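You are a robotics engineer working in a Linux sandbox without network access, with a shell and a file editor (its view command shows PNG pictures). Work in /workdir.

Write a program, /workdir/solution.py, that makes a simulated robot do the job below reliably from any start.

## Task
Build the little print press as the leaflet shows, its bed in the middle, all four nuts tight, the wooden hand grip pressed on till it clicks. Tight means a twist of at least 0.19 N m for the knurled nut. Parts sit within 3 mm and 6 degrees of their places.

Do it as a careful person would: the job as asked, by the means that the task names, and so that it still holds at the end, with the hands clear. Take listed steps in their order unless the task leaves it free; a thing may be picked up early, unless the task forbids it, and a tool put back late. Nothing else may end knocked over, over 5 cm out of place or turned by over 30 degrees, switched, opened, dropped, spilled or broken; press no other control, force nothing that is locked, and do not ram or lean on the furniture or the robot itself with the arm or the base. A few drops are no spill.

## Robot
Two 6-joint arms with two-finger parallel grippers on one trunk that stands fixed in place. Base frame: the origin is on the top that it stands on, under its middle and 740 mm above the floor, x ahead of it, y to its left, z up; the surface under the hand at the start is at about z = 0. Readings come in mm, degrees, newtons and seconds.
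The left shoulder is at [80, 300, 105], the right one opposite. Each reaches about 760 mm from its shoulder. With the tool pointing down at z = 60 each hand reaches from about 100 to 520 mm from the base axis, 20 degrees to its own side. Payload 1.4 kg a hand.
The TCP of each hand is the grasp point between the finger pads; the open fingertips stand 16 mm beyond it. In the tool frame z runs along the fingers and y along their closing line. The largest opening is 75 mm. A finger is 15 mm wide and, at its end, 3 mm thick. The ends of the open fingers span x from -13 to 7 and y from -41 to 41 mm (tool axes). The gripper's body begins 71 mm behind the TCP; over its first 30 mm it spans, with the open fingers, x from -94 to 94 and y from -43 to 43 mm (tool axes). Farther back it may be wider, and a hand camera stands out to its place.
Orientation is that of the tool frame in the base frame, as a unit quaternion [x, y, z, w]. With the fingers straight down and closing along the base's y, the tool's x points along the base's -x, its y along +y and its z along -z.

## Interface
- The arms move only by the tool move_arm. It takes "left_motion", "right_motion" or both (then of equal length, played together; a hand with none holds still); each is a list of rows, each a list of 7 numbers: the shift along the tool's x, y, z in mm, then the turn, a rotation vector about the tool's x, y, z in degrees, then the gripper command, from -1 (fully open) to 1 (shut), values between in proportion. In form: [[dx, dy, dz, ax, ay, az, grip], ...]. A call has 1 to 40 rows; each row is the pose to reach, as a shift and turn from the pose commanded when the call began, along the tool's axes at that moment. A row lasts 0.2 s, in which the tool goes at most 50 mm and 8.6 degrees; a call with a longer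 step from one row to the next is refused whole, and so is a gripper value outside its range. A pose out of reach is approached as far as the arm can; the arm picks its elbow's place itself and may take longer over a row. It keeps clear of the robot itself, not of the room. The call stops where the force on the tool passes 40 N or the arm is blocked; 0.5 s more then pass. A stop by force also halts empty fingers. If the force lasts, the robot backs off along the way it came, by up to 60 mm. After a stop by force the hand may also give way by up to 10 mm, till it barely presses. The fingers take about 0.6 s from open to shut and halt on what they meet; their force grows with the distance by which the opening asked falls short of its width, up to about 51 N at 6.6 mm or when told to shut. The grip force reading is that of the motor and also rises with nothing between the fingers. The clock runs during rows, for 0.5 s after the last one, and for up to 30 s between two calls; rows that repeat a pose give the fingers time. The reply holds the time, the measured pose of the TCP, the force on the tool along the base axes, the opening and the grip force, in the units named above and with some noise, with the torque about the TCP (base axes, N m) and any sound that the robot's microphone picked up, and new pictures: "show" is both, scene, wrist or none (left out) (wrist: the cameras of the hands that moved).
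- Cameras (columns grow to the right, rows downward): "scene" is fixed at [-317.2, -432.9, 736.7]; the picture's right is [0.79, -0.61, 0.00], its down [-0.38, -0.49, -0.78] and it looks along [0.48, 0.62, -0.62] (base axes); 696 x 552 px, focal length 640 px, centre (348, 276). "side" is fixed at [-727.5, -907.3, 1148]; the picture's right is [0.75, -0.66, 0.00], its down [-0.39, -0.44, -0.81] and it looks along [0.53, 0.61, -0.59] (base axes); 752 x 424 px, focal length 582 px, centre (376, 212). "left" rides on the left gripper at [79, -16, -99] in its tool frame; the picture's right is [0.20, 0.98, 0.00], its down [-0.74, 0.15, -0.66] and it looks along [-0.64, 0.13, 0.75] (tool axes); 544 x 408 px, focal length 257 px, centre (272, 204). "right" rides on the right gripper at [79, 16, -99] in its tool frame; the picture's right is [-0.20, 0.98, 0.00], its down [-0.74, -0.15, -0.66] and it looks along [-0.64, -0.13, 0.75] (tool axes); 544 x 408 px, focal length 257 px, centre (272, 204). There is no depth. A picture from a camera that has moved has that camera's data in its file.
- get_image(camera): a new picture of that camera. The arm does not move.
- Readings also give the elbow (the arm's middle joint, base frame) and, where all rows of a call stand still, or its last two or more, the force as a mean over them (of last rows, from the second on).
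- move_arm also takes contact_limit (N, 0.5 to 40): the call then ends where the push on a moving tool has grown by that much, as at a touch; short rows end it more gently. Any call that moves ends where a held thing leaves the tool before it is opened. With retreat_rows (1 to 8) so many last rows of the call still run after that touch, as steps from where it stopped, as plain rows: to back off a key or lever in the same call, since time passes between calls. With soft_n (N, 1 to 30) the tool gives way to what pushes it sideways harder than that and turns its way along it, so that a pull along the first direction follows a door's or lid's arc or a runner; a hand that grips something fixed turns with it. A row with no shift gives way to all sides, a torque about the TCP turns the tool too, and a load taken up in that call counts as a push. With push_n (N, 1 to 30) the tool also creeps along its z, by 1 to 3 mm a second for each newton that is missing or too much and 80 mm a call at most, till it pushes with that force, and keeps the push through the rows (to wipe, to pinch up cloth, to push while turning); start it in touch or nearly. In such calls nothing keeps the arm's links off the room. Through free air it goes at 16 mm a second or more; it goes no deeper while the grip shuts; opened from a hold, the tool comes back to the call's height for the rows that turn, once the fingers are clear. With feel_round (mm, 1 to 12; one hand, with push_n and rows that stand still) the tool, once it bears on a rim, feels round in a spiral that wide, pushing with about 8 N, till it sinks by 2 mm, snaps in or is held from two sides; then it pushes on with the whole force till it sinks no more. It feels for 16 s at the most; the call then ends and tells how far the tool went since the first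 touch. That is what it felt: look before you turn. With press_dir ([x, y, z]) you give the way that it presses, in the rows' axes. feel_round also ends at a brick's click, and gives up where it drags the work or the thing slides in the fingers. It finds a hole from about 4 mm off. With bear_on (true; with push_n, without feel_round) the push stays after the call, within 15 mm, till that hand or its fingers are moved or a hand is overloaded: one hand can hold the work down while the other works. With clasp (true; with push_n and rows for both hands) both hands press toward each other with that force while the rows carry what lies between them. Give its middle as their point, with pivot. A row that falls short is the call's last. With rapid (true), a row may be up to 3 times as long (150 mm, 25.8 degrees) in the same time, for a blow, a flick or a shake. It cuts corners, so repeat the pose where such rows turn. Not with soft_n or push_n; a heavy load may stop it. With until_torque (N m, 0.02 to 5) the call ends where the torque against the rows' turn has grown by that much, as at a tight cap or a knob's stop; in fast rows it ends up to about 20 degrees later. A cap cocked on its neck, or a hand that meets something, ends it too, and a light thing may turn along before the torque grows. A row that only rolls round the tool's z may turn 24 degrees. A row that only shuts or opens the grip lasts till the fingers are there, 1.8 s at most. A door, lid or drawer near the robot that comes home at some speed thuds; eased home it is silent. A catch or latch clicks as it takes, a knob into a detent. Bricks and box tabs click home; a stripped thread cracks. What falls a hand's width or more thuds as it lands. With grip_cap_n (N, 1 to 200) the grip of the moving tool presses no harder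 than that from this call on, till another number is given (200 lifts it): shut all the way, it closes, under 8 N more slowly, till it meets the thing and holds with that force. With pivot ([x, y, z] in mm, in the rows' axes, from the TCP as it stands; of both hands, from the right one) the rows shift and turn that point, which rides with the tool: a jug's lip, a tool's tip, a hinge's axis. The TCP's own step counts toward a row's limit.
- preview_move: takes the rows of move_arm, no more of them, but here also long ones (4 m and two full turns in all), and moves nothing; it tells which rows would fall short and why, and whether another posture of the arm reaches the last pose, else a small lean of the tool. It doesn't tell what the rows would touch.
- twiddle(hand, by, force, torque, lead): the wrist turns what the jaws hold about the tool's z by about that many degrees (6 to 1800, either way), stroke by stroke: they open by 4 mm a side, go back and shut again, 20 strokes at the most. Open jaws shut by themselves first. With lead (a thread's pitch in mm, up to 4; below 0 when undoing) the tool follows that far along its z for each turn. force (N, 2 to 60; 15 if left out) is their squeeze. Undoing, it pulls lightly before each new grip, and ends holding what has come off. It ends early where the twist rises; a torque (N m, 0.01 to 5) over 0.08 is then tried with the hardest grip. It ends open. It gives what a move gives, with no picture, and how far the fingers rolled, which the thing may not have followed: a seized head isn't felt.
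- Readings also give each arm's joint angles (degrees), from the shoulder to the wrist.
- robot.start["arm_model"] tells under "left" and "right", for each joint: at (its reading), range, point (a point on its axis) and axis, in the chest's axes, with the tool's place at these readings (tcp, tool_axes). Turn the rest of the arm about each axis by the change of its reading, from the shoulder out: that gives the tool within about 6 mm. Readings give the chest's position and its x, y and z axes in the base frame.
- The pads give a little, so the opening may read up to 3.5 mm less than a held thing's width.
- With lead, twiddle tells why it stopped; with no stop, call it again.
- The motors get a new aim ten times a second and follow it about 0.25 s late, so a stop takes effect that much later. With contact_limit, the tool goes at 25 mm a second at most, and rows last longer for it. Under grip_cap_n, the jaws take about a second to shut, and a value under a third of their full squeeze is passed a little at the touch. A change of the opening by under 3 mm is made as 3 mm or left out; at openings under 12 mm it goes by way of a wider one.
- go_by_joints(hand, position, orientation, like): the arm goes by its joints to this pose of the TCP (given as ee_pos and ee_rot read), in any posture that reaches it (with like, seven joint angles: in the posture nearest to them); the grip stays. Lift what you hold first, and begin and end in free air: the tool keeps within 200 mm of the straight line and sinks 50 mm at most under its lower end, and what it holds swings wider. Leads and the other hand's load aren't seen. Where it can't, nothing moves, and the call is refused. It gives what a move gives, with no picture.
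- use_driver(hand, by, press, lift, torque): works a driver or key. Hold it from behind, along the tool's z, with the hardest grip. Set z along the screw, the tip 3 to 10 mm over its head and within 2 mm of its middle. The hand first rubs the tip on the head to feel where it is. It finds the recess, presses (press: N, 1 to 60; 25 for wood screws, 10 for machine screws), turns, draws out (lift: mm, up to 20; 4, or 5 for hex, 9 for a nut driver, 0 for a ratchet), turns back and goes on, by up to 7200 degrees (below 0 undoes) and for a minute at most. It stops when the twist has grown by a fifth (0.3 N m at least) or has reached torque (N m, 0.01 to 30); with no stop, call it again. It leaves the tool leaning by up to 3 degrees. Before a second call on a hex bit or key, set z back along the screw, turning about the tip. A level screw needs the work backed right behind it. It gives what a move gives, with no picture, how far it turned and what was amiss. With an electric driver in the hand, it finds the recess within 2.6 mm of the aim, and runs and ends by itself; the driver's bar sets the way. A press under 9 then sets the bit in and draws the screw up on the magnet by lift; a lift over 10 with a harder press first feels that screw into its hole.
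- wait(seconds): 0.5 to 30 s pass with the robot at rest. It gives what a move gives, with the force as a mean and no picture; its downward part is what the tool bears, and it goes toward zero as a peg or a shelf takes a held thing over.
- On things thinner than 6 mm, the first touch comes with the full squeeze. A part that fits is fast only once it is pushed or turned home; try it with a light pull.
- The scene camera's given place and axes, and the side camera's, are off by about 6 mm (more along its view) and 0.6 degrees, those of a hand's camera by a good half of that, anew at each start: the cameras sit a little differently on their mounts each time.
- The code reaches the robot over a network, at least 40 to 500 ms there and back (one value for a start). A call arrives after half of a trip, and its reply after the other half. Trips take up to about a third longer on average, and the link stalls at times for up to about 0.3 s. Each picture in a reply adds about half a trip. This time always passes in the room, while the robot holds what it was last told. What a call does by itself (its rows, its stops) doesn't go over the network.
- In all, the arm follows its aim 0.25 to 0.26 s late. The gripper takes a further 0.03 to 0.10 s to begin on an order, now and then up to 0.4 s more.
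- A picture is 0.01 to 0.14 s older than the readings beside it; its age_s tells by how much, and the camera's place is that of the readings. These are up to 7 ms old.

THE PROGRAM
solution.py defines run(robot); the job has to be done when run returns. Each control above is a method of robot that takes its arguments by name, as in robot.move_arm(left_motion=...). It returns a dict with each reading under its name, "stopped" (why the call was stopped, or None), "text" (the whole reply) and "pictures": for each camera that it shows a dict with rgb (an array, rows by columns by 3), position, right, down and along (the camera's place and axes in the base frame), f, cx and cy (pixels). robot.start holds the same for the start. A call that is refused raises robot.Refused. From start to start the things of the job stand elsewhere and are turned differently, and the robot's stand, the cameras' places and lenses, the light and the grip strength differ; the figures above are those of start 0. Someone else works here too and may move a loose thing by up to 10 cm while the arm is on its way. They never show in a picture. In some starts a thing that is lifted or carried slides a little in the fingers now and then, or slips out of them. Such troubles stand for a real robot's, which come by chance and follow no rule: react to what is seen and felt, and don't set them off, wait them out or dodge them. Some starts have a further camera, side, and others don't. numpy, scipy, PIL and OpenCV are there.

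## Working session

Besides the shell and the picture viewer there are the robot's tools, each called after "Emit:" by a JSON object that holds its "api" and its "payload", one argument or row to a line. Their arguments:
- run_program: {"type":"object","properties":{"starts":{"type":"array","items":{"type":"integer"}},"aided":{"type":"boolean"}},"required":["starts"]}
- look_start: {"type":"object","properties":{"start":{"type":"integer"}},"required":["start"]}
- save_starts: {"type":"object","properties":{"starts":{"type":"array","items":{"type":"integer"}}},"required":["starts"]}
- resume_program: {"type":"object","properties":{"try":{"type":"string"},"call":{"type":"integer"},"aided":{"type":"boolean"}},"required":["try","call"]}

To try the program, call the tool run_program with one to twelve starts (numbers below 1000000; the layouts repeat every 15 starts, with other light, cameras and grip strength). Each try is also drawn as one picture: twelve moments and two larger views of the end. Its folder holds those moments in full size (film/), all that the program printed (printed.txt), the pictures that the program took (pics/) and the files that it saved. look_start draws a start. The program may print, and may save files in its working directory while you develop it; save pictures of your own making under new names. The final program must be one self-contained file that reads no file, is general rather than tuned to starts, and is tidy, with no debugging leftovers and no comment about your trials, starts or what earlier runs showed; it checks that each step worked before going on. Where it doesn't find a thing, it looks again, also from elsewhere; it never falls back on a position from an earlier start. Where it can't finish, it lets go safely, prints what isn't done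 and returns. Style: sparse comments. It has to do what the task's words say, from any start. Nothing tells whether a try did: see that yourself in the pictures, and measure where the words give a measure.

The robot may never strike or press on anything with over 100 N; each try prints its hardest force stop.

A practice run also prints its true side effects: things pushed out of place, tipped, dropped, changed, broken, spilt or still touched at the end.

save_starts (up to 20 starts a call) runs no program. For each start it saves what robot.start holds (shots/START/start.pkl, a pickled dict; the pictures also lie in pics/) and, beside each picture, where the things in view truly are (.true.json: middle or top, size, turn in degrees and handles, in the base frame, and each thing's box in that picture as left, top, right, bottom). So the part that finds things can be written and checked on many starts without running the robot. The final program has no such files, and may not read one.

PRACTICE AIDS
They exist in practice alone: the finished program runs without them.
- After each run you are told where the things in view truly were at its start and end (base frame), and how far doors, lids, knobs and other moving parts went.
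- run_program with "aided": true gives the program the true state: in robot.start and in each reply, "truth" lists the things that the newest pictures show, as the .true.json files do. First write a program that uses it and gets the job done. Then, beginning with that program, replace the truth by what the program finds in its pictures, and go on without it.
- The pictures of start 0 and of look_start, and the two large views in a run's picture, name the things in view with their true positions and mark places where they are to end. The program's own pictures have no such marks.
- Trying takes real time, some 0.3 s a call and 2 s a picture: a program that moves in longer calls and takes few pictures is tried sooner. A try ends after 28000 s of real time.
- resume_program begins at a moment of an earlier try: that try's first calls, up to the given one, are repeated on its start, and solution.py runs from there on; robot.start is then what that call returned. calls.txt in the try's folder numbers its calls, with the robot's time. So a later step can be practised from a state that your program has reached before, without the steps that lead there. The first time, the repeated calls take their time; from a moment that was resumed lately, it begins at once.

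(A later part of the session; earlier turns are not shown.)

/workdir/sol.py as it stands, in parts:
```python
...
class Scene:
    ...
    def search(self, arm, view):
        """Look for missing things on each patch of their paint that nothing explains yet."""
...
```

Emit:
{"api": "run_program", "payload": {
  "starts": [106,107,108,111,112,113,114,115,117,105,109,110]
}}

```text
start 106: the program ran to its end; ended at 2076 s after 1137 calls; force stops 0; side effects: none; picture: runs/038_start106/film.png
truly, at the start (base frame, mm): press base middle [199.0, -79.0, 55.0], turned -83.0 degrees; short bearing block middle [357.0, -84.0, 11.0], turned 68.0 degrees; short bearing block middle [280.0, 62.0, 11.0], turned -63.0 degrees; tall bearing block middle [-32.0, 271.0, 19.0], turned -145.0 degrees; tall bearing block middle [390.0, 223.0, 19.0], turned -30.0 degrees; yoke middle [161.0, 64.0, 10.0], turned -41.0 degrees; yoke middle [241.0, 437.0, 10.0], turned -58.0 degrees; plain steel roller middle [175.0, -265.0, 22.0], turned 90.0 degrees; brass drive roller middle [235.0, -275.0, 22.0], turned 90.0 degrees; white guide roller middle [274.0, -252.0, 11.0], turned -171.0 degrees; white guide roller middle [315.0, -249.0, 11.0], turned 167.0 degrees; press bed middle [315.0, 268.0, 17.0], turned -3.0 degrees; lino block middle [342.0, 134.0, 4.0], turned 63.0 degrees; knurled nut middle [367.0, -532.0, 8.0], turned -56.0 degrees; knurled nut middle [36.0, -423.0, 8.0], turned -10.0 degrees; knurled nut middle [433.0, -429.0, 8.0], turned -107.0 degrees
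truly, at the end (base frame, mm): press base middle [198.0, -79.0, 55.0], turned -83.0 degrees; short bearing block middle [193.0, -27.0, 25.0], turned 97.0 degrees; short bearing block middle [205.0, -132.0, 25.0], turned -83.0 degrees; tall bearing block middle [205.0, -131.0, 55.0], turned 97.0 degrees; tall bearing block middle [193.0, -27.0, 55.0], turned -84.0 degrees; yoke middle [205.0, -131.0, 85.0], turned -83.0 degrees; yoke middle [193.0, -27.0, 85.0], turned -84.0 degrees; plain steel roller middle [199.0, -78.0, 31.0], turned -83.0 degrees; brass drive roller middle [200.0, -87.0, 70.0], turned -29.0 degrees; white guide roller middle [134.0, -86.0, 38.0], turned -139.0 degrees; white guide roller middle [263.0, -72.0, 38.0], turned 146.0 degrees; press bed middle [200.0, -79.0, 48.0], turned -83.0 degrees; lino block middle [200.0, -79.0, 53.0], turned 97.0 degrees; knurled nut middle [232.0, -128.0, 103.0], turned -49.0 degrees; knurled nut middle [177.0, -134.0, 102.0], turned -108.0 degrees; knurled nut middle [220.0, -24.0, 102.0], turned -44.0 degrees
Trouble: the yoke is not where it was.
The press is built.

start 107: the program ran to its end; ended at 1081 s after 526 calls; force stops 0; side effects: none; picture: runs/038_start107/film.png
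truly, at the start (base frame, mm): press base middle [348.0, 7.0, 55.0], turned -84.0 degrees; short bearing block middle [142.0, 121.0, 11.0], turned -83.0 degrees; short bearing block middle [321.0, -106.0, 11.0], turned 81.0 degrees; tall bearing block middle [248.0, 306.0, 19.0], turned -124.0 degrees; tall bearing block middle [315.0, 122.0, 19.0], turned -95.0 degrees; yoke middle [219.0, 409.0, 10.0], turned 36.0 degrees; yoke middle [515.0, 278.0, 10.0], turned 132.0 degrees; plain steel roller middle [225.0, -215.0, 22.0], turned 90.0 degrees; brass drive roller middle [285.0, -225.0, 22.0], turned 90.0 degrees; white guide roller middle [325.0, -235.0, 11.0], turned 163.0 degrees; white guide roller middle [360.0, -217.0, 11.0], turned 8.0 degrees; press bed middle [370.0, 310.0, 17.0], turned 0.0 degrees; lino block middle [174.0, 189.0, 4.0], turned 144.0 degrees; knurled nut middle [422.0, -299.0, 8.0], turned -39.0 degrees; knurled nut middle [310.0, -467.0, 8.0], turned -163.0 degrees; knurled nut middle [414.0, -490.0, 8.0], turned 64.0 degrees
truly, at the end (base frame, mm): press base middle [348.0, 7.0, 55.0], turned -84.0 degrees; short bearing block middle [342.0, 59.0, 25.0], turned -84.0 degrees; short bearing block middle [353.0, -44.0, 25.0], turned 96.0 degrees; tall bearing block middle [248.0, 306.0, 19.0], turned -124.0 degrees; tall bearing block middle [315.0, 122.0, 19.0], turned -95.0 degrees; yoke middle [219.0, 409.0, 10.0], turned 36.0 degrees; yoke middle [515.0, 278.0, 10.0], turned 132.0 degrees; plain steel roller middle [225.0, -215.0, 22.0], turned 90.0 degrees; brass drive roller middle [285.0, -225.0, 22.0], turned 90.0 degrees; white guide roller middle [325.0, -235.0, 11.0], turned 163.0 degrees; white guide roller middle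 [283.0, 0.0, 38.0], turned 6.0 degrees; press bed middle [370.0, 310.0, 17.0], turned 0.0 degrees; lino block middle [174.0, 189.0, 4.0], turned 144.0 degrees; knurled nut middle [422.0, -299.0, 8.0], turned -39.0 degrees; knurled nut middle [310.0, -467.0, 8.0], turned -163.0 degrees; knurled nut middle [414.0, -490.0, 8.0], turned 64.0 degrees
Trouble: the base is not where it was.
Trouble: the base is not where it was.
Trouble: no way to take the white guide roller to its place.
Trouble: the white guide roller is not where it was.
Trouble: the base is not where it was.
Trouble: no way to take the white guide roller to its place.
Trouble: the white guide roller is not where it was.
Trouble: the white guide roller has slid in the fingers.
Trouble: no way to take the white guide roller to its place.
Trouble: no way to take the white guide roller to its place.
Trouble: no way to take the white guide roller to its place.
Trouble: no way to take the white guide roller to its place.
Not done: white guide roller, steel roller, bed, lino block, tall bearing block, brass roller, yoke, nut, hand grip, bed in the middle

start 108: the program ran to its end; ended at 2119 s after 1283 calls; force stops 0; side effects: none; picture: runs/038_start108/film.png
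truly, at the start (base frame, mm): press base middle [330.0, 34.0, 55.0], turned -3.0 degrees; short bearing block middle [178.0, 31.0, 11.0], turned -22.0 degrees; short bearing block middle [465.0, 311.0, 11.0], turned -144.0 degrees; tall bearing block middle [272.0, 474.0, 19.0], turned 133.0 degrees; tall bearing block middle [455.0, 40.0, 19.0], turned -180.0 degrees; yoke middle [172.0, 271.0, 10.0], turned 127.0 degrees; yoke middle [169.0, 438.0, 10.0], turned 156.0 degrees; plain steel roller middle [225.0, -215.0, 22.0], turned 90.0 degrees; brass drive roller middle [285.0, -225.0, 22.0], turned 90.0 degrees; white guide roller middle [361.0, -203.0, 11.0], turned 42.0 degrees; white guide roller middle [390.0, -215.0, 21.0], turned 90.0 degrees; press bed middle [370.0, 310.0, 17.0], turned 0.0 degrees; lino block middle [143.0, 128.0, 4.0], turned 167.0 degrees; knurled nut middle [443.0, -386.0, 8.0], turned 100.0 degrees; knurled nut middle [387.0, -328.0, 8.0], turned -69.0 degrees; knurled nut middle [168.0, -147.0, 8.0], turned 129.0 degrees
truly, at the end (base frame, mm): press base middle [330.0, 34.0, 55.0], turned -3.0 degrees; short bearing block middle [382.0, 32.0, 25.0], turned -4.0 degrees; short bearing block middle [277.0, 37.0, 25.0], turned 177.0 degrees; tall bearing block middle [278.0, 37.0, 55.0], turned -3.0 degrees; tall bearing block middle [382.0, 31.0, 55.0], turned 176.0 degrees; yoke middle [382.0, 32.0, 85.0], turned -4.0 degrees; yoke middle [278.0, 38.0, 85.0], turned -4.0 degrees; plain steel roller middle [331.0, 34.0, 31.0], turned 110.0 degrees; brass drive roller middle [321.0, 35.0, 70.0], turned 31.0 degrees; white guide roller middle [334.0, 100.0, 38.0], turned -93.0 degrees; white guide roller middle [327.0,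 -31.0, 38.0], turned 87.0 degrees; press bed middle [330.0, 35.0, 48.0], turned -3.0 degrees; lino block middle [329.0, 35.0, 53.0], turned 178.0 degrees; knurled nut middle [277.0, 9.0, 102.0], turned -2.0 degrees; knurled nut middle [380.0, 4.0, 102.0], turned -165.0 degrees; knurled nut middle [383.0, 60.0, 102.0], turned 101.0 degrees
Trouble: the fingers missed the lino block.
Trouble: the nut is not where it was.
The press is built.

start 111: the program ran to its end; ended at 2574 s after 1742 calls; force stops 0; side effects: none; picture: runs/038_start111/film.png
truly, at the start (base frame, mm): press base middle [201.0, 27.0, 55.0], turned -111.0 degrees; short bearing block middle [141.0, -127.0, 11.0], turned 76.0 degrees; short bearing block middle [233.0, 372.0, 11.0], turned -22.0 degrees; tall bearing block middle [154.0, 366.0, 19.0], turned 142.0 degrees; tall bearing block middle [249.0, 224.0, 19.0], turned -63.0 degrees; yoke middle [381.0, 139.0, 10.0], turned -120.0 degrees; yoke middle [79.0, 445.0, 10.0], turned -119.0 degrees; plain steel roller middle [225.0, -215.0, 22.0], turned 90.0 degrees; brass drive roller middle [285.0, -225.0, 22.0], turned 90.0 degrees; white guide roller middle [340.0, -215.0, 21.0], turned 90.0 degrees; white guide roller middle [374.0, -235.0, 11.0], turned 169.0 degrees; press bed middle [365.0, 305.0, 17.0], turned 0.0 degrees; lino block middle [385.0, -75.0, 4.0], turned 3.0 degrees; knurled nut middle [442.0, -84.0, 8.0], turned 164.0 degrees; knurled nut middle [383.0, -440.0, 8.0], turned -120.0 degrees; knurled nut middle [308.0, -330.0, 8.0], turned 79.0 degrees
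truly, at the end (base frame, mm): press base middle [200.0, 27.0, 55.0], turned -111.0 degrees; short bearing block middle [220.0, 76.0, 25.0], turned 69.0 degrees; short bearing block middle [182.0, -21.0, 25.0], turned -111.0 degrees; tall bearing block middle [182.0, -21.0, 55.0], turned -112.0 degrees; tall bearing block middle [220.0, 76.0, 55.0], turned -111.0 degrees; yoke middle [181.0, -21.0, 85.0], turned -112.0 degrees; yoke middle [219.0, 76.0, 85.0], turned 69.0 degrees; plain steel roller middle [201.0, 27.0, 31.0], turned 127.0 degrees; brass drive roller middle [204.0, 36.0, 70.0], turned -170.0 degrees; white guide roller middle [140.0, 51.0, 38.0], turned -21.0 degrees; white guide roller middle [261.0, 4.0, 38.0], turned 159.0 degrees; press bed middle [201.0, 28.0, 48.0], turned -111.0 degrees; lino block middle [200.0, 28.0, 53.0], turned 69.0 degrees; knurled nut middle [155.0, -11.0, 102.0], turned 163.0 degrees; knurled nut middle [208.0, -31.0, 102.0], turned -94.0 degrees; knurled nut middle [193.0, 86.0, 102.0], turned -23.0 degrees
Trouble: the base is not where it was.
Trouble: the fingers missed the white guide roller.
Trouble: the white guide roller does not go onto its guides.
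Trouble: the fingers missed the white guide roller.
Trouble: no way to take the white guide roller to its place.
Trouble: the base is not where it was.
Trouble: no way to take the lino block to its place.
Trouble: the base is not where it was.
Trouble: the base is not where it was.
Trouble: the fingers missed the nut.
Trouble: the fingers missed the nut.
Trouble: the fingers missed the nut.
The press is built.

start 112: the program ran to its end; ended at 1747 s after 998 calls; force stops 0; side effects: none; picture: runs/038_start112/film.png
truly, at the start (base frame, mm): press base middle [218.0, -70.0, 55.0], turned -88.0 degrees; short bearing block middle [267.0, 74.0, 11.0], turned 130.0 degrees; short bearing block middle [94.0, 89.0, 11.0], turned -80.0 degrees; tall bearing block middle [485.0, 192.0, 19.0], turned 31.0 degrees; tall bearing block middle [186.0, 137.0, 19.0], turned 152.0 degrees; yoke middle [223.0, 235.0, 10.0], turned 142.0 degrees; yoke middle [221.0, 350.0, 10.0], turned 39.0 degrees; plain steel roller middle [225.0, -315.0, 22.0], turned 90.0 degrees; brass drive roller middle [285.0, -325.0, 22.0], turned 90.0 degrees; white guide roller middle [325.0, -299.0, 11.0], turned -91.0 degrees; white guide roller middle [371.0, -328.0, 11.0], turned 145.0 degrees; press bed middle [370.0, 210.0, 17.0], turned 0.0 degrees; lino block middle [377.0, -2.0, 4.0], turned -100.0 degrees; knurled nut middle [481.0, -364.0, 8.0], turned 103.0 degrees; knurled nut middle [548.0, -423.0, 8.0], turned 43.0 degrees; knurled nut middle [440.0, -429.0, 8.0], turned 21.0 degrees
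truly, at the end (base frame, mm): press base middle [218.0, -70.0, 55.0], turned -88.0 degrees; short bearing block middle [217.0, -17.0, 25.0], turned 92.0 degrees; short bearing block middle [221.0, -122.0, 25.0], turned -88.0 degrees; tall bearing block middle [217.0, -17.0, 55.0], turned 92.0 degrees; tall bearing block middle [220.0, -122.0, 55.0], turned 92.0 degrees; yoke middle [216.0, -17.0, 85.0], turned 91.0 degrees; yoke middle [221.0, -122.0, 85.0], turned -88.0 degrees; plain steel roller middle [218.0, -69.0, 31.0], turned 93.0 degrees; brass drive roller middle [218.0, -61.0, 70.0], turned 94.0 degrees; white guide roller middle [283.0, -67.0, 38.0], turned -101.0 degrees; white guide roller middle [153.0, -71.0, 38.0], turned -100.0 degrees; press bed middle [219.0, -69.0, 48.0], turned 92.0 degrees; lino block middle [218.0, -69.0, 53.0], turned -88.0 degrees; knurled nut middle [244.0, -17.0, 102.0], turned -179.0 degrees; knurled nut middle [248.0, -121.0, 102.0], turned 105.0 degrees; knurled nut middle [188.0, -19.0, 102.0], turned 82.0 degrees
The press is built.

start 113: the program ran to its end; ended at 2119 s after 1110 calls; force stops 0; side effects: none; picture: runs/038_start113/film.png
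truly, at the start (base frame, mm): press base middle [288.0, -18.0, 55.0], turned -91.0 degrees; short bearing block middle [389.0, 142.0, 11.0], turned -110.0 degrees; short bearing block middle [432.0, -27.0, 11.0], turned 158.0 degrees; tall bearing block middle [266.0, 195.0, 19.0], turned -134.0 degrees; tall bearing block middle [175.0, 435.0, 19.0], turned 19.0 degrees; yoke middle [231.0, 284.0, 10.0], turned 68.0 degrees; yoke middle [380.0, 446.0, 10.0], turned -98.0 degrees; plain steel roller middle [225.0, -215.0, 22.0], turned 90.0 degrees; brass drive roller middle [285.0, -225.0, 22.0], turned 90.0 degrees; white guide roller middle [360.0, -200.0, 11.0], turned 10.0 degrees; white guide roller middle [390.0, -215.0, 21.0], turned 90.0 degrees; press bed middle [370.0, 310.0, 17.0], turned 0.0 degrees; lino block middle [247.0, 91.0, 4.0], turned -87.0 degrees; knurled nut middle [412.0, -102.0, 8.0], turned 157.0 degrees; knurled nut middle [444.0, -275.0, 8.0], turned 138.0 degrees; knurled nut middle [148.0, -348.0, 8.0], turned -171.0 degrees
truly, at the end (base frame, mm): press base middle [288.0, -18.0, 55.0], turned -91.0 degrees; short bearing block middle [290.0, 34.0, 25.0], turned -91.0 degrees; short bearing block middle [288.0, -71.0, 25.0], turned 89.0 degrees; tall bearing block middle [290.0, 34.0, 55.0], turned -91.0 degrees; tall bearing block middle [288.0, -71.0, 55.0], turned 89.0 degrees; yoke middle [288.0, -71.0, 85.0], turned 89.0 degrees; yoke middle [289.0, 33.0, 85.0], turned -91.0 degrees; plain steel roller middle [288.0, -17.0, 31.0], turned -93.0 degrees; brass drive roller middle [288.0, -27.0, 70.0], turned -93.0 degrees; white guide roller middle [353.0, -19.0, 38.0], turned 139.0 degrees; white guide roller middle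 [223.0, -17.0, 38.0], turned 138.0 degrees; press bed middle [290.0, -19.0, 48.0], turned 89.0 degrees; lino block middle [289.0, -19.0, 53.0], turned -91.0 degrees; knurled nut middle [261.0, 34.0, 102.0], turned -2.0 degrees; knurled nut middle [259.0, -70.0, 102.0], turned -144.0 degrees; knurled nut middle [317.0, 33.0, 102.0], turned 43.0 degrees
Trouble: the tall bearing block has slipped.
Trouble: the yoke has slipped.
Trouble: the nut is not where it was.
The press is built.

start 114: the program ran to its end; ended at 1738 s after 1145 calls; force stops 0; side effects: none; picture: runs/038_start114/film.png
truly, at the start (base frame, mm): press base middle [305.0, 26.0, 55.0], turned 54.0 degrees; short bearing block middle [60.0, 125.0, 11.0], turned -13.0 degrees; short bearing block middle [467.0, 450.0, 11.0], turned -105.0 degrees; tall bearing block middle [276.0, 359.0, 19.0], turned -57.0 degrees; tall bearing block middle [186.0, 377.0, 19.0], turned 23.0 degrees; yoke middle [99.0, -60.0, 10.0], turned 151.0 degrees; yoke middle [258.0, 288.0, 10.0], turned 94.0 degrees; plain steel roller middle [225.0, -215.0, 22.0], turned 90.0 degrees; brass drive roller middle [285.0, -225.0, 22.0], turned 90.0 degrees; white guide roller middle [352.0, -225.0, 11.0], turned 29.0 degrees; white guide roller middle [390.0, -215.0, 21.0], turned 90.0 degrees; press bed middle [370.0, 310.0, 17.0], turned 0.0 degrees; lino block middle [127.0, 144.0, 4.0], turned 21.0 degrees; knurled nut middle [456.0, -234.0, 8.0], turned -122.0 degrees; knurled nut middle [460.0, -98.0, 8.0], turned -153.0 degrees; knurled nut middle [160.0, -432.0, 8.0], turned -122.0 degrees
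truly, at the end (base frame, mm): press base middle [305.0, 26.0, 55.0], turned 54.0 degrees; short bearing block middle [275.0, -17.0, 25.0], turned 54.0 degrees; short bearing block middle [335.0, 69.0, 25.0], turned -126.0 degrees; tall bearing block middle [335.0, 69.0, 55.0], turned -126.0 degrees; tall bearing block middle [274.0, -17.0, 55.0], turned -126.0 degrees; yoke middle [335.0, 68.0, 85.0], turned -126.0 degrees; yoke middle [275.0, -17.0, 85.0], turned 54.0 degrees; plain steel roller middle [304.0, 25.0, 31.0], turned -126.0 degrees; brass drive roller middle [299.0, 19.0, 70.0], turned 168.0 degrees; white guide roller middle [358.0, -12.0, 38.0], turned -171.0 degrees; white guide roller middle [253.0, 64.0, 38.0], turned -170.0 degrees; press bed middle [306.0, 25.0, 48.0], turned -126.0 degrees; lino block middle [306.0, 26.0, 53.0], turned 54.0 degrees; knurled nut middle [252.0, 0.0, 102.0], turned -99.0 degrees; knurled nut middle [313.0, 84.0, 102.0], turned 143.0 degrees; knurled nut middle [298.0, -33.0, 103.0], turned -99.0 degrees
The press is built.

start 115: the program ran to its end; ended at 2067 s after 1168 calls; force stops 0; side effects: none; picture: runs/038_start115/film.png
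truly, at the start (base frame, mm): press base middle [304.0, -207.0, 55.0], turned -85.0 degrees; short bearing block middle [138.0, -132.0, 11.0], turned -29.0 degrees; short bearing block middle [463.0, -271.0, 11.0], turned -15.0 degrees; tall bearing block middle [237.0, 280.0, 19.0], turned 83.0 degrees; yoke middle [176.0, 137.0, 10.0], turned 140.0 degrees; yoke middle [439.0, -66.0, 10.0], turned 143.0 degrees; plain steel roller middle [225.0, -415.0, 22.0], turned 90.0 degrees; brass drive roller middle [285.0, -425.0, 22.0], turned 90.0 degrees; white guide roller middle [360.0, -424.0, 11.0], turned -8.0 degrees; white guide roller middle [390.0, -415.0, 21.0], turned 90.0 degrees; press bed middle [370.0, 110.0, 17.0], turned 0.0 degrees; lino block middle [198.0, -41.0, 4.0], turned -2.0 degrees; knurled nut middle [494.0, -575.0, 8.0], turned 0.0 degrees; knurled nut middle [342.0, -529.0, 8.0], turned 5.0 degrees; knurled nut middle [133.0, -645.0, 8.0], turned 85.0 degrees; knurled nut middle [105.0, -492.0, 8.0], turned -168.0 degrees
truly, at the end (base frame, mm): press base middle [304.0, -207.0, 55.0], turned -85.0 degrees; short bearing block middle [300.0, -155.0, 25.0], turned -85.0 degrees; short bearing block middle [309.0, -260.0, 25.0], turned -85.0 degrees; tall bearing block middle [300.0, -155.0, 55.0], turned -86.0 degrees; tall bearing block middle [309.0, -259.0, 55.0], turned 95.0 degrees; yoke middle [300.0, -155.0, 85.0], turned 94.0 degrees; yoke middle [309.0, -258.0, 85.0], turned 95.0 degrees; plain steel roller middle [305.0, -208.0, 31.0], turned 94.0 degrees; brass drive roller middle [303.0, -198.0, 70.0], turned 11.0 degrees; white guide roller middle [369.0, -202.0, 38.0], turned -175.0 degrees; white guide roller middle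 [240.0, -213.0, 38.0], turned 5.0 degrees; press bed middle [306.0, -207.0, 48.0], turned -85.0 degrees; lino block middle [305.0, -206.0, 53.0], turned -85.0 degrees; knurled nut middle [281.0, -261.0, 102.0], turned -38.0 degrees; knurled nut middle [328.0, -153.0, 103.0], turned 49.0 degrees; knurled nut middle [272.0, -158.0, 103.0], turned -170.0 degrees
Trouble: the short bearing block is not where it was.
The press is built.

start 117: the program ran to its end; ended at 2132 s after 1199 calls; force stops 0; side effects: none; picture: runs/038_start117/film.png
truly, at the start (base frame, mm): press base middle [238.0, -9.0, 55.0], turned 124.0 degrees; short bearing block middle [236.0, 141.0, 11.0], turned 110.0 degrees; short bearing block middle [125.0, 158.0, 11.0], turned 16.0 degrees; tall bearing block middle [313.0, 218.0, 19.0], turned 179.0 degrees; tall bearing block middle [262.0, 369.0, 19.0], turned 161.0 degrees; yoke middle [151.0, 314.0, 10.0], turned 172.0 degrees; yoke middle [373.0, 449.0, 10.0], turned 104.0 degrees; plain steel roller middle [225.0, -215.0, 22.0], turned 90.0 degrees; brass drive roller middle [285.0, -225.0, 22.0], turned 90.0 degrees; white guide roller middle [353.0, -230.0, 11.0], turned 95.0 degrees; white guide roller middle [390.0, -215.0, 21.0], turned 90.0 degrees; press bed middle [369.0, 303.0, 17.0], turned 1.0 degrees; lino block middle [503.0, 319.0, 4.0], turned -167.0 degrees; knurled nut middle [456.0, -375.0, 8.0], turned 145.0 degrees; knurled nut middle [307.0, -347.0, 8.0], turned 32.0 degrees; knurled nut middle [152.0, -347.0, 8.0], turned -71.0 degrees
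truly, at the end (base frame, mm): press base middle [238.0, -9.0, 55.0], turned 124.0 degrees; short bearing block middle [267.0, -52.0, 25.0], turned 124.0 degrees; short bearing block middle [209.0, 34.0, 25.0], turned -56.0 degrees; tall bearing block middle [209.0, 34.0, 55.0], turned -56.0 degrees; tall bearing block middle [268.0, -53.0, 55.0], turned 124.0 degrees; yoke middle [267.0, -53.0, 85.0], turned 124.0 degrees; yoke middle [209.0, 34.0, 85.0], turned -57.0 degrees; plain steel roller middle [238.0, -9.0, 31.0], turned -57.0 degrees; brass drive roller middle [243.0, -16.0, 70.0], turned 47.0 degrees; white guide roller middle [292.0, 28.0, 38.0], turned 34.0 degrees; white guide roller middle [184.0, -45.0, 38.0], turned -146.0 degrees; press bed middle [238.0, -10.0, 48.0], turned -56.0 degrees; lino block middle [238.0, -10.0, 53.0], turned 123.0 degrees; knurled nut middle [186.0, 18.0, 102.0], turned -101.0 degrees; knurled nut middle [244.0, -68.0, 102.0], turned 69.0 degrees; knurled nut middle [290.0, -37.0, 102.0], turned 147.0 degrees
Trouble: the nut is not where it was.
Trouble: the nut cannot be made out in the hand.
The press is built.

start 105: the program ran to its end; ended at 2115 s after 1123 calls; force stops 0; side effects: none; picture: runs/038_start105/film.png
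truly, at the start (base frame, mm): press base middle [228.0, 177.0, 55.0], turned -38.0 degrees; short bearing block middle [472.0, 516.0, 11.0], turned -27.0 degrees; short bearing block middle [438.0, 357.0, 11.0], turned 109.0 degrees; tall bearing block middle [223.0, 540.0, 19.0], turned 27.0 degrees; tall bearing block middle [268.0, 354.0, 19.0], turned 97.0 degrees; yoke middle [313.0, 669.0, 10.0], turned -159.0 degrees; yoke middle [255.0, 443.0, 10.0], turned -19.0 degrees; plain steel roller middle [225.0, -15.0, 22.0], turned 90.0 degrees; brass drive roller middle [285.0, -25.0, 22.0], turned 90.0 degrees; white guide roller middle [358.0, 1.0, 11.0], turned 54.0 degrees; white guide roller middle [390.0, -15.0, 21.0], turned 90.0 degrees; press bed middle [370.0, 510.0, 17.0], turned 0.0 degrees; lino block middle [106.0, 473.0, 4.0], turned -6.0 degrees; knurled nut middle [600.0, -161.0, 8.0], turned -23.0 degrees; knurled nut middle [143.0, -82.0, 8.0], turned 162.0 degrees; knurled nut middle [461.0, -111.0, 8.0], turned -164.0 degrees
truly, at the end (base frame, mm): press base middle [228.0, 177.0, 55.0], turned -38.0 degrees; short bearing block middle [187.0, 209.0, 25.0], turned 142.0 degrees; short bearing block middle [270.0, 145.0, 25.0], turned 142.0 degrees; tall bearing block middle [187.0, 209.0, 55.0], turned 142.0 degrees; tall bearing block middle [270.0, 145.0, 55.0], turned -38.0 degrees; yoke middle [187.0, 208.0, 85.0], turned -38.0 degrees; yoke middle [269.0, 144.0, 85.0], turned 142.0 degrees; plain steel roller middle [228.0, 177.0, 31.0], turned 52.0 degrees; brass drive roller middle [235.0, 171.0, 70.0], turned 151.0 degrees; white guide roller middle [268.0, 228.0, 38.0], turned 105.0 degrees; white guide roller middle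 [188.0, 126.0, 38.0], turned 83.0 degrees; press bed middle [228.0, 176.0, 48.0], turned 142.0 degrees; lino block middle [228.0, 177.0, 53.0], turned 142.0 degrees; knurled nut middle [204.0, 231.0, 102.0], turned 32.0 degrees; knurled nut middle [286.0, 168.0, 102.0], turned 31.0 degrees; knurled nut middle [170.0, 187.0, 102.0], turned -109.0 degrees
Trouble: the short bearing block is not where it was.
The press is built.

start 109: the program ran to its end; ended at 1755 s after 1081 calls; force stops 0; side effects: none; picture: runs/038_start109/film.png
truly, at the start (base frame, mm): press base middle [300.0, 113.0, 55.0], turned -89.0 degrees; short bearing block middle [166.0, 216.0, 11.0], turned 22.0 degrees; short bearing block middle [406.0, 293.0, 11.0], turned 176.0 degrees; tall bearing block middle [82.0, 515.0, 19.0], turned 112.0 degrees; tall bearing block middle [205.0, 463.0, 19.0], turned 173.0 degrees; yoke middle [186.0, 361.0, 10.0], turned 66.0 degrees; yoke middle [445.0, 436.0, 10.0], turned -173.0 degrees; plain steel roller middle [225.0, -65.0, 22.0], turned 90.0 degrees; brass drive roller middle [285.0, -75.0, 22.0], turned 90.0 degrees; white guide roller middle [326.0, -79.0, 11.0], turned -50.0 degrees; white guide roller middle [366.0, -59.0, 11.0], turned 4.0 degrees; press bed middle [376.0, 458.0, 17.0], turned 1.0 degrees; lino block middle [243.0, 261.0, 4.0], turned 99.0 degrees; knurled nut middle [157.0, 81.0, 8.0], turned -75.0 degrees; knurled nut middle [500.0, -274.0, 8.0], turned -81.0 degrees; knurled nut middle [72.0, -50.0, 8.0], turned 65.0 degrees
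truly, at the end (base frame, mm): press base middle [300.0, 113.0, 55.0], turned -89.0 degrees; short bearing block middle [300.0, 60.0, 25.0], turned -90.0 degrees; short bearing block middle [299.0, 165.0, 25.0], turned 91.0 degrees; tall bearing block middle [301.0, 60.0, 55.0], turned 91.0 degrees; tall bearing block middle [299.0, 165.0, 55.0], turned 90.0 degrees; yoke middle [299.0, 165.0, 85.0], turned 90.0 degrees; yoke middle [301.0, 60.0, 85.0], turned 91.0 degrees; plain steel roller middle [300.0, 112.0, 31.0], turned -106.0 degrees; brass drive roller middle [300.0, 104.0, 70.0], turned -6.0 degrees; white guide roller middle [365.0, 114.0, 38.0], turned 1.0 degrees; white guide roller middle [236.0, 113.0, 38.0], turned 1.0 degrees; press bed middle [302.0, 113.0, 48.0], turned -89.0 degrees; lino block middle [302.0, 113.0, 53.0], turned 91.0 degrees; knurled nut middle [272.0, 164.0, 102.0], turned -134.0 degrees; knurled nut middle [329.0, 61.0, 102.0], turned -62.0 degrees; knurled nut middle [328.0, 165.0, 102.0], turned 104.0 degrees
The press is built.

start 110: the program ran to its end; ended at 2084 s after 1192 calls; force stops 0; side effects: none; picture: runs/038_start110/film.png
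truly, at the start (base frame, mm): press base middle [295.0, 100.0, 55.0], turned -90.0 degrees; short bearing block middle [385.0, -18.0, 11.0], turned 68.0 degrees; short bearing block middle [95.0, 426.0, 11.0], turned -103.0 degrees; tall bearing block middle [228.0, 282.0, 19.0], turned -84.0 degrees; tall bearing block middle [239.0, 397.0, 19.0], turned 98.0 degrees; yoke middle [275.0, 235.0, 10.0], turned -96.0 degrees; yoke middle [166.0, 526.0, 10.0], turned 59.0 degrees; plain steel roller middle [225.0, -115.0, 22.0], turned 90.0 degrees; brass drive roller middle [285.0, -125.0, 22.0], turned 90.0 degrees; white guide roller middle [323.0, -110.0, 11.0], turned 96.0 degrees; white guide roller middle [363.0, -112.0, 11.0], turned -175.0 degrees; press bed middle [370.0, 410.0, 17.0], turned 0.0 degrees; lino block middle [359.0, 262.0, 4.0], turned 176.0 degrees; knurled nut middle [321.0, -261.0, 8.0], turned 162.0 degrees; knurled nut middle [474.0, -99.0, 8.0], turned -21.0 degrees; knurled nut middle [179.0, -348.0, 8.0], turned -96.0 degrees
truly, at the end (base frame, mm): press base middle [295.0, 100.0, 55.0], turned -90.0 degrees; short bearing block middle [296.0, 152.0, 25.0], turned 90.0 degrees; short bearing block middle [296.0, 48.0, 25.0], turned -90.0 degrees; tall bearing block middle [295.0, 47.0, 55.0], turned -90.0 degrees; tall bearing block middle [295.0, 153.0, 55.0], turned 90.0 degrees; yoke middle [295.0, 48.0, 85.0], turned -90.0 degrees; yoke middle [296.0, 152.0, 85.0], turned -91.0 degrees; plain steel roller middle [296.0, 100.0, 31.0], turned -44.0 degrees; brass drive roller middle [295.0, 91.0, 70.0], turned 88.0 degrees; white guide roller middle [230.0, 99.0, 39.0], turned 0.0 degrees; white guide roller middle [360.0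, 101.0, 38.0], turned 0.0 degrees; press bed middle [293.0, 101.0, 48.0], turned -90.0 degrees; lino block middle [293.0, 101.0, 53.0], turned -90.0 degrees; knurled nut middle [267.0, 48.0, 102.0], turned -117.0 degrees; knurled nut middle [267.0, 152.0, 102.0], turned 54.0 degrees; knurled nut middle [323.0, 152.0, 102.0], turned -117.0 degrees
Trouble: the arm's own body is in the way to the short bearing block.
Trouble: the white guide roller has slipped.
Trouble: the white guide roller has slid in the fingers.
Trouble: the bed cannot be made out.
The press is built.
```

```bash
cd /workdir; grep -nE "TROUBLE|PLAN|found|GRIP" runs/038_start107/out.txt | cut -c1-190 | sed -n 17,90p
```

```text
129:[41 83] found yoke [489.97 206.59   0.  ] 29.26  
136:[41 83] found bed [355.9  268.32  13.44] 77.53  
142:[47 96] found nut [ 419.51 -472.59   -0.  ] -0.02  
150:[52 109] found short bearing block [308.36 -84.48  -0.  ] 173.72  
165:[52 109] found bed [333.71 342.56   1.12] 93.75  
172:[62 131] found yoke [216.54 382.57  -0.03] 114.54  
192:[66 139] found white guide roller [ 252.71 -246.23   11.09] 85.44  
209:[72 154] found tall bearing block [288.7  141.99  -0.  ] -1.84  
220:[76 160] found short bearing block [115.25 129.91  -0.03] 10.28  
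223:[76 160] found tall bearing block [211.55 320.22  -0.01] 148.65  
231:[76 160] found lino block [142.86 199.61  -0.04] 56.65  
239:[87 197] found short bearing block [ 240.86 -131.02    0.03] 158.25  
244:[87 197] found brass roller [ 181.71 -230.44   21.98] -102.88  
248:[87 197] found steel roller [ 122.37 -216.68   21.94] 77.54  
271:[113 241] PLAN short bearing block left cost 1.97 from [115.25 129.91  -0.03] to [319.51  79.09  13.67] grip [ 5.41  0.   27.4 ] 15.00 True 0 0
279:[119 252] PLAN short bearing block left cost 1.97 from [112.21 129.14  -0.03] to [319.51  79.09  13.67] grip [ 5.41  0.   27.4 ] 15.00 True 0 0
290:[132 270] GRIP short bearing block gap 15.30 off [ 0.33 -0.45  0.27]
298:[138 281] TROUBLE the base is not where it was
315:[153 308] found white guide roller [ 319.26 -221.91    4.58] 88.88  
335:[159 325] found white guide roller [ 260.84 -248.68    7.84] 86.54  
338:[159 325] found white guide roller [ 222.81 -257.3     9.64] 74.58  
339:[159 325] PLAN short bearing block left cost 2.58 from [ 244.33 -128.88   -0.03] to [289.02 -76.6   13.77] grip [-22.43   0.    27.08] 40.00 True 0 0
357:[174 354] GRIP short bearing block gap 15.30 off [-0.3  -0.75  0.83]
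391:[209 410] PLAN short bearing block left cost 7.41 from [195.64  32.75   0.1 ] to [293.53  27.15  15.78] grip [-21.     0.    30.61] 30.00 True 1 0
402:[221 440] GRIP short bearing block gap 15.10 off [-1.02  1.11  0.56]
427:[240 475] PLAN white guide roller right cost 1.73 from [ 259.35 -245.27   10.45] to [224.48 -21.26  39.11] grip [-2.59  0.   13.9 ] 15.00 True 0 0
435:[246 487] found brass roller [ 276.42 -200.69   18.06] -86.51  
443:[246 487] found white guide roller [ 320.68 -212.97    3.16] 90.63  
449:[246 487] found white guide roller [ 350.94 -199.21    6.97] 101.38  
450:[246 487] PLAN white guide roller right cost 1.12 from [ 350.94 -199.21    6.97] to [224.48 -21.26  39.11] grip [-2.59  0.   13.9 ] 15.00 True 0 0
463:[258 508] GRIP white guide roller gap 10.50 off [0.27 0.08 0.57]
470:[263 515] TROUBLE the base is not where it was
475:[272 531] PLAN white guide roller left cost 1.67 from [189.44   0.32   5.6 ] to [264.85  18.92  38.27] grip [-2.59  0.   13.9 ] 15.00 True 0 0
483:[278 544] found white guide roller [144.23 -20.21   6.44] 107.13  
497:[282 552] found tall bearing block [270.25  88.34  -0.01] 164.55  
503:[282 552] found bed [363.74 272.78   1.69] 79.90  
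504:[282 552] PLAN white guide roller right cost 1.33 from [144.23 -20.21   6.44] to [346.11 -33.49  38.13] grip [-2.59  0.   13.9 ] 15.00 True 0 0
512:[288 567] TROUBLE no way to take the white guide roller to its place
524:[294 585] found white guide roller [142.2  -25.64   5.93] 107.24  
529:[294 585] found white guide roller [ 220.32 -265.53    9.38] 75.98  
531:[294 585] PLAN white guide roller left cost 1.54 from [142.2  -25.64   5.93] to [221.93 -26.8   38.76] grip [-2.59  0.   13.9 ] 15.00 True 0 0
541:[298 600] found brass roller [ 185.69 -230.91   22.38] -100.99  
547:[304 609] TROUBLE the white guide roller is not where it was
548:[304 609] PLAN white guide roller right cost 4.46 from [146.81 -20.2    5.65] to [355.05 -31.68  37.71] grip [ 5.    0.   14.11] 30.00 True 0 0
553:[310 625] found white guide roller [186.86   0.24   6.08] 120.78  
557:[310 625] PLAN white guide roller right cost 2.81 from [186.86   0.24   6.08] to [355.05 -31.68  37.71] grip [ 6.25  0.   14.14] 22.00 True 0 0
567:[324 646] GRIP white guide roller gap 10.50 off [ 0.28 -0.7   0.96]
577:[329 653] found white guide roller [258.54 255.97   2.93] 100.49  
580:[330 657] TROUBLE the base is not where it was
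594:[345 682] PLAN white guide roller left cost 1.67 from [159.96  -0.09   5.6 ] to [218.35 -26.62  38.56] grip [-2.59  0.   13.9 ] 15.00 True 0 0
599:[349 694] found white guide roller [113.5  -18.62   3.99] 46.92  
608:[349 694] TROUBLE no way to take the white guide roller to its place
619:[353 707] found white guide roller [ 221.58 -256.23   10.95] 75.83  
620:[353 707] PLAN white guide roller left cost 1.72 from [112.58 -16.55   5.72] to [218.51 -26.62  38.55] grip [-2.59  0.   13.9 ] 15.00 True 0 0
632:[363 722] TROUBLE the white guide roller is not where it was
633:[363 722] PLAN white guide roller right cost 2.99 from [118.23 -14.6    5.67] to [347.94 -35.13  37.81] grip [-12.59   0.    13.9 ] 15.00 True 0 0
644:[369 736] found white guide roller [156.68  -2.62   6.85] 59.47  
658:[373 745] found white guide roller [ 320.23 -218.62    5.92] 89.35  
686:[385 774] found brass roller [ 277.69 -201.8    17.91] -86.47  
690:[385 774] found steel roller [ 216.93 -205.15   18.  ] 93.26  
693:[385 774] found white guide roller [ 318.31 -219.98    6.33] 89.20  
709:[391 788] found white guide roller [109.28 -20.82   7.94] 46.62  
710:[391 788] PLAN white guide roller left cost 3.15 from [109.28 -20.82   7.94] to [345.6  -36.28  37.39] grip [ 5.    0.   14.11] 30.00 True 0 0
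717:[403 810] GRIP white guide roller gap 10.50 off [-0.99  0.35  0.  ]
725:[411 823] TROUBLE the white guide roller has slid in the fingers
730:[420 838] PLAN white guide roller left cost 2.16 from [161.13 -29.96   5.6 ] to [217.24 -27.04  39.18] grip [-2.59  0.   13.9 ] 15.00 True 0 0
739:[434 856] GRIP white guide roller gap 10.50 off [-0.44 -1.4  -0.18]
764:[456 887] TROUBLE no way to take the white guide roller to its place
789:[474 936] TROUBLE no way to take the white guide roller to its place
808:[482 953] found bed [334.55 330.82  13.05] 92.94  
815:[492 974] TROUBLE no way to take the white guide roller to its place
831:[496 984] found white guide roller [ 220.02 -264.51    9.89] 75.83  
833:[496 984] PLAN white guide roller right cost 4.53 from [ 220.02 -264.51    9.89] to [ 160.  -120.     5.6] grip [10.   0.  12.5] 0.00 False 0 0
841:[502 1010] found steel roller [ 216.73 -203.4    18.07] 93.41  
```

```bash
cd /workdir && sed -n 1,135p runs/038_start107/out.txt | cut -c1-150 | grep -vE "anew .* q 0\.[0-5]"
```

```text
[2 3] view 1 left tcp [397.9 297.1 132. ] gap 75.00 q [ -0.  25. -18.  83.  -0.  -0.]
[2 3]    measure fingers q 0.93 c 0.00 s 1.00 [398.8 294.4 137.4] yaw -179.9 far 123
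[2 3]    learn fingers d [-0.91 -2.69 -5.36] [ 0.19 -0.72  0.13] strain 9.1
[5 8] view 2 right tcp [ 399.3 -297.   131.2] gap 75.00 q [  0.  25. -18.  82.   0.   0.]
[5 8]    measure fingers q 0.92 c 0.00 s 1.00 [ 403.4 -293.4  131.8] yaw 179.9 far 130
[5 8]    learn fingers d [-4.09  3.61 -0.59] [-0.07 -0.95  0.17] strain 12.4
[11 17] view 3 right tcp [ 287.  -313.6  167.5] gap 75.00 q [-29.  -7.  18.  76.  33.  12.]
[11 17]    anew brass roller q 0.79 c 0.81 s 0.77 [ 286.  -221.3   12.6] yaw -88.6 far 276
[11 17]    anew yoke q 0.64 c 0.92 s 0.83 [ 278.7 -224.2   18.6] yaw 93.3 far 268
[11 17]    anew brass roller q 0.77 c 0.75 s 0.68 [ 285.2 -221.8   15.4] yaw 90.8 far 273
[11 17]    learn brass roller d [-0.09  0.1  -0.3 ] [ 2.6  -4.23  0.1 ] strain 2.4
[11 17] found brass roller [ 277.66 -205.41   12.9 ] -89.32  
[11 17]    anew brass roller q 0.60 c 0.88 s 0.65 [ 270.7 -210.    30.9] yaw 89.8 far 257
[11 17]    anew lino block q 0.77 c 0.01 s 0.87 [ 215.7 -251.6    1.9] yaw 91.6 far 265
[11 17]    anew white guide roller q 0.82 c 0.86 s 1.00 [ 318.7 -222.     2.7] yaw 87.3 far 295
[11 17]    learn white guide roller d [ 2.64 -3.58 -8.3 ] [ 0.22 -0.27  0.  ] strain 1.8
[11 17] found white guide roller [ 319.22 -221.87    7.49] 87.30  
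[11 17]    anew white guide roller q 0.82 c 0.84 s 1.00 [ 356.9 -201.4    4. ] yaw 98.7 far 317
[11 17]    learn white guide roller d [ 1.99 -4.55 -7.01] [ 0.14 -0.13  0.  ] strain 1.3
[11 17] found white guide roller [ 357.75 -201.31    8.01] 98.90  
[11 17]    anew hand grip q 0.90 c 0.93 s 1.00 [ 239.4 -360.3   25.7] yaw -88.1 far 248
[11 17]    anew hand grip q 0.78 c 0.84 s 1.00 [ 239.5 -360.8   25.5] yaw 92.0 far 248
[11 17]    learn hand grip d [ 1.37  0.8  -5.26] [-0.22  2.04  0.  ] strain 4.7
[11 17] found hand grip [ 239.41 -363.03   30.93] -87.88  
[17 28] view 4 left tcp [265.5  75.8 152.5] gap 75.00 q [-39.  -6.  16.  60.  -3. -54.]
[17 28]    measure white guide roller q 0.58 c 0.54 s 1.00 [ 474.  -152.4   11.1] yaw 102.4 far 434
[17 28]    learn white guide roller d [  31.15 -124.4     0.12] [-7.08 -2.31  3.33] strain 25.1
[17 28]    anew short bearing block q 0.94 c 0.57 s 0.68 [ 213.9 -137.8  -10.2] yaw 159.7 far 329
[17 28]    learn short bearing block d [ -6.1    6.43 -10.16] [ 3.43 -6.56  0.2 ] strain 22.4
[17 28] found short bearing block [ 211.64 -120.5    -0.03] 155.33  
[17 28]    anew tall bearing block q 0.89 c 0.96 s 1.00 [268.4 101.3   2.6] yaw 158.9 far 284
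[17 28]    learn tall bearing block d [1.46 0.82 2.62] [-0.41 -1.46 -0.01] strain 4.0
[17 28] found tall bearing block [271.66 100.37   0.01] 158.47  
[17 28]    anew tall bearing block q 0.91 c 0.96 s 0.43 [259.  297.5   1.7] yaw 129.7 far 350
[17 28]    anew white guide roller q 0.66 c 0.35 s 1.00 [407.3  -1.1  12.3] yaw 162.4 far 377
[17 28]    anew white guide roller q 0.64 c 0.53 s 0.57 [ 220.6 -235.9    9.6] yaw 82.3 far 405
[17 28]    anew white guide roller q 0.65 c 0.17 s 0.60 [ 223.7 -222.3   13.5] yaw 26.1 far 393
[17 28]    anew white guide roller q 0.64 c 0.49 s 1.00 [ 303.8 -150.3    4.1] yaw 129.5 far 379
[17 28]    anew bed q 0.63 c 0.96 s 0.66 [379.3 271.7  11.9] yaw 73.1 far 395
[23 42] view 5 right tcp [310.57 -50.5  152.74] gap 75.00 q [40. -4. 15. 43.  5. 17.]
[23 42]    anew press base q 0.80 c 0.74 s 0.71 [334.3  15.1  -4.7] yaw 99.7 far 270
[23 42]    learn press base d [ 2.32 -3.5  -4.71] [ 0.43 -0.24  0.  ] strain 1.6
[23 42] found press base [335.19  13.34  -0.01] 99.72  
[23 42]    anew short bearing block q 0.91 c 0.97 s 0.60 [ 316.4 -100.6   -1.5] yaw -5.8 far 232
[23 42]    anew tall bearing block q 0.93 c 1.00 s 0.44 [296.4 126.4  -0.5] yaw 177.8 far 324
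[23 42]    anew tall bearing block q 0.94 c 1.00 s 0.44 [296.3 126.4  -0.5] yaw -1.9 far 324
[23 42]    anew brass roller q 0.69 c 0.58 s 1.00 [490.5 299.6   8.3] yaw 45.7 far 536
[23 42]    anew brass roller q 0.67 c 0.59 s 1.00 [488.6 296.9   9.5] yaw -134.1 far 533
[23 42]    learn brass roller d [11.85  1.91 -4.61] [-0.07  2.02  0.  ] strain 8.3
[23 42] found brass roller [488.39 297.73  12.68] 45.53  
[23 42]    anew bed q 0.84 c 1.00 s 1.00 [339.7 318.4  15.2] yaw 93.6 far 486
[23 42]    learn bed d [-5.01  1.95  2.21] [-0.31 -0.42 -0.  ] strain 2.2
[23 42] found bed [339.32 318.36  13.28] 93.70  
[29 54] view 6 left tcp [339.22 225.01 165.49] gap 75.00 q [  14.   -3.   17.   68.  -20. -107.]
[29 54]    measure bed q 0.23 c 0.12 s 0.91 [350.4 321.7  13.4] yaw 92.9 far 299
[29 54]    measure brass roller q 0.12 c 0.00 s 1.00 [465.6 283.1  17.8] yaw 47.8 far 301
[29 54]    measure tall bearing block q 0.33 c 0.45 s 0.95 [247.9  91.5  -1.3] yaw 157.5 far 322
[29 54]    anew short bearing block q 0.96 c 0.51 s 0.85 [ 77.  124.3  -0.2] yaw 171.9 far 404
[29 54]    learn short bearing block d [ 0.14  0.06 -0.15] [ 0.75  1.07 -0.01] strain 1.5
[29 54] found short bearing block [ 73.85 122.65   0.  ] 172.20  
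[29 54]    anew tall bearing block q 0.96 c 0.52 s 0.93 [243.7  79.2   5.2] yaw 159.8 far 319
[29 54]    anew yoke q 0.95 c 0.98 s 1.00 [477.4 179.7   7.4] yaw 27.2 far 301
[29 54]    learn yoke d [-2.75  1.81  7.35] [-0.62 -0.18 -0.  ] strain 4.3
[29 54] found yoke [474.34 180.2    0.02] 27.41  
[29 54]    anew yoke q 0.85 c 0.85 s 0.56 [221.  381.9  -1.2] yaw 111.5 far 363
[29 54]    anew lino block q 0.87 c 0.99 s 1.00 [120.3 180.2  -0.1] yaw 38.8 far 364
[29 54]    learn lino block d [-0.08  0.06 -0.11] [-0.72  0.37  0.  ] strain 0.5
[29 54] found lino block [120.27 180.2    0.  ] 38.76  
[29 54]    anew bed q 0.88 c 0.93 s 0.90 [340.9 247.9  12.8] yaw 75.3 far 271
[29 54]    learn bed d [-2.48 -1.35 12.81] [ 0.34  0.2  -0.  ] strain 87.3
[35 70] view 7 right tcp [ 436.71 -296.66  158.48] gap 75.00 q [-19.   5.  14.  44.  32.  63.]
[35 70]    measure white guide roller q 0.87 c 0.91 s 1.00 [ 350.7 -216.1    5.8] yaw 101.1 far 261
[35 70]    learn white guide roller d [-13.83   7.7   -5.24] [-0.38  0.32  7.65] strain 15.3
[35 70]    anew nut q 0.99 c 0.42 s 0.76 [ 318.7 -454.5   -0.5] yaw 0.1 far 338
[35 70]    learn nut d [-0.1  -0.35 -0.46] [ 1.14 -0.51  0.01] strain 0.4
[35 70] found nut [ 318.46 -454.29   -0.  ] 0.15  
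[35 70]    anew nut q 0.96 c 1.00 s 1.00 [ 421.4 -283.1    2.3] yaw 0.3 far 268
[35 70]    learn nut d [-0.42  0.27  2.34] [ 0.34 -1.06  0.  ] strain 0.5
[35 70] found nut [ 421.4  -283.34    0.  ] 0.30  
[35 70]    anew nut q 0.98 c 1.00 s 1.00 [ 544.8 -278.4    2. ] yaw 0.0 far 313
[35 70]    learn nut d [-1.26  0.19  1.95] [ 0.93 -0.15  0.  ] strain 0.3
[35 70] found nut [ 545.72 -278.69    0.  ] 0.02  
[41 83] view 8 left tcp [316.82 253.74 163.01] gap 75.00 q [-21.  -7.  18.  69.  19.  81.]
[41 83]    measure bed q 0.39 c 0.80 s 0.75 [352.4 311.   13.2] yaw 76.7 far 261
[41 83]    measure tall bearing block q 0.95 c 0.89 s 0.95 [241.6 103.9  -3.5] yaw 160.4 far 351
[41 83]    learn tall bearing block d [29.3   7.73 -3.56] [ 0.13 -3.28  1.93] strain 34.0
[41 83]    measure yoke q 0.50 c 0.52 s 1.00 [477.9 198.6   0.9] yaw 28.7 far 340
[41 83]    anew tall bearing block q 0.82 c 0.48 s 1.00 [240.5 294.4   6. ] yaw 132.6 far 279
[41 83]    learn tall bearing block d [-0.81 -1.42  6.02] [-0.54 -1.82 -0.01] strain 12.7
[41 83] found tall bearing block [236.54 290.62   0.05] 133.43  
[41 83]    anew yoke q 0.94 c 0.98 s 1.00 [489.3 206.6  -0.1] yaw 28.9 far 344
[41 83]    learn yoke d [ 0.04 -0.07 -0.11] [ 0.33  0.99 -0.  ] strain 1.4
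[41 83] found yoke [489.97 206.59   0.  ] 29.26  
[41 83]    anew lino block q 0.92 c 0.94 s 0.38 [155.3 190.8  -0.4] yaw 132.0 far 333
[41 83]    anew bed q 0.86 c 0.99 s 0.88 [355.9 268.6  14.6] yaw 77.5 far 265
[41 83]    learn bed d [0.21 0.38 1.63] [ 0.83  0.06 -0.  ] strain 2.0
```

```bash
cd /workdir && cat > /tmp/st.py <<'E'
import re,glob,numpy as np
rows=[]
for f in sorted(glob.glob('/workdir/runs/03[0-8]_start*/out.txt')):
    prev=None; view=0
    for l in open(f):
        m=re.search(r'\] view (\d+) (\w+)',l)
        if m: view=int(m[1]); side=m[2]
        m=re.search(r'(measure|anew\*?) (.*) q ([\d.]+) c ([-\d.]+) s ([\d.]+) .* far (\d+)',l)
        if m: prev=m; continue
        m=re.search(r'learn (.*) d \[(.*?)\] \[(.*?)\] strain ([\d.]+)',l)
        if m and prev:
            d=np.array(m[2].split(),float)
            rows.append((f.split('/')[3],view,side,prev[1],m[1],float(prev[3]),float(prev[4]),int(prev[6]),np.linalg.norm(d),float(m[4])))
M=[r for r in rows if r[3]=='measure' and r[4]!='fingers']
print(len(M))
q=np.array([r[5] for r in M]); d=np.array([r[8] for r in M]); s=np.array([r[9] for r in M])
for lo,hi in((0,.6),(.6,.7),(.7,.8),(.8,1.1)):
    k=(q>=lo)&(q<hi); print(lo,k.sum(),'strain pct',np.percentile(s[k],[50,90,99]).round(1),'d',np.percentile(d[k],[50,90,99]).round(1))
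for r in M:
    if (r[5]<.75 and (r[8]>14 or r[9]>18)) and r[9]<=60: print(*[x if not isinstance(x,float) else round(x,2) for x in r])
print('--- good but strained')
import collections
print(collections.Counter(r[0] for r in rows if r[5]>.8 and r[9]>25 and r[4]!='fingers'))
E
python /tmp/st.py
```

```text
11891
0 42 strain pct [ 3.8 18.7 26.9] d [ 1.9 11.7 84.7]
0.6 135 strain pct [ 1.7  9.8 25.3] d [ 1.4 12.5 24.3]
0.7 814 strain pct [ 1.   4.4 15.7] d [ 1.2  4.8 15. ]
0.8 10900 strain pct [ 0.6  3.1 13.4] d [ 0.8  3.8 13.3]
030_start60 118 right measure nut 0.72 0.52 211 22.89 25.9
030_start60 179 right measure nut 0.73 0.28 294 15.35 13.6
033_start70 156 left measure yoke 0.73 0.59 224 16.49 7.3
038_start107 4 left measure white guide roller 0.58 0.54 434 128.24 25.1
038_start107 38 left measure press base 0.73 0.42 281 2.43 38.4
038_start107 92 left measure press base 0.7 0.4 321 14.92 29.0
038_start108 67 left measure lino block 0.63 0.19 132 24.45 9.1
038_start111 11 right measure bed 0.7 0.83 403 34.6 17.9
038_start111 16 right measure hand grip 0.65 0.93 272 23.33 28.1
038_start111 29 right measure brass roller 0.73 0.77 209 15.04 20.9
038_start111 33 right measure press base 0.63 0.57 333 30.36 18.2
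038_start111 33 right measure bed 0.64 0.84 529 14.97 14.9
038_start111 60 right measure white guide roller 0.57 0.79 210 17.74 17.2
038_start111 61 right measure white guide roller 0.59 0.8 170 11.79 21.3
038_start111 74 right measure press base 0.74 0.66 332 19.06 9.2
038_start111 132 right measure hand grip 0.66 0.26 165 15.03 19.1
038_start111 155 right measure nut 0.6 0.74 217 15.76 14.8
038_start111 175 right measure nut 0.59 0.68 217 21.93 22.0
038_start111 177 right measure nut 0.65 0.65 212 19.28 17.5
038_start111 180 right measure nut 0.65 0.63 290 15.4 19.8
038_start111 181 right measure nut 0.67 0.79 219 14.92 13.6
038_start111 203 right measure nut 0.66 0.66 218 14.08 12.0
038_start111 205 right measure press base 0.54 0.46 223 11.88 28.2
038_start111 208 right measure press base 0.52 0.67 250 9.6 18.8
038_start111 218 left measure press base 0.61 0.5 259 24.1 36.1
--- good but strained
Counter({'038_start107': 5, '038_start115': 5, '038_start111': 4, '035_start100': 2, '035_start92': 2, '035_start97': 2, '030_start61': 1, '030_start63': 1, '035_start96': 1, '038_start108': 1, '038_start110': 1})
```

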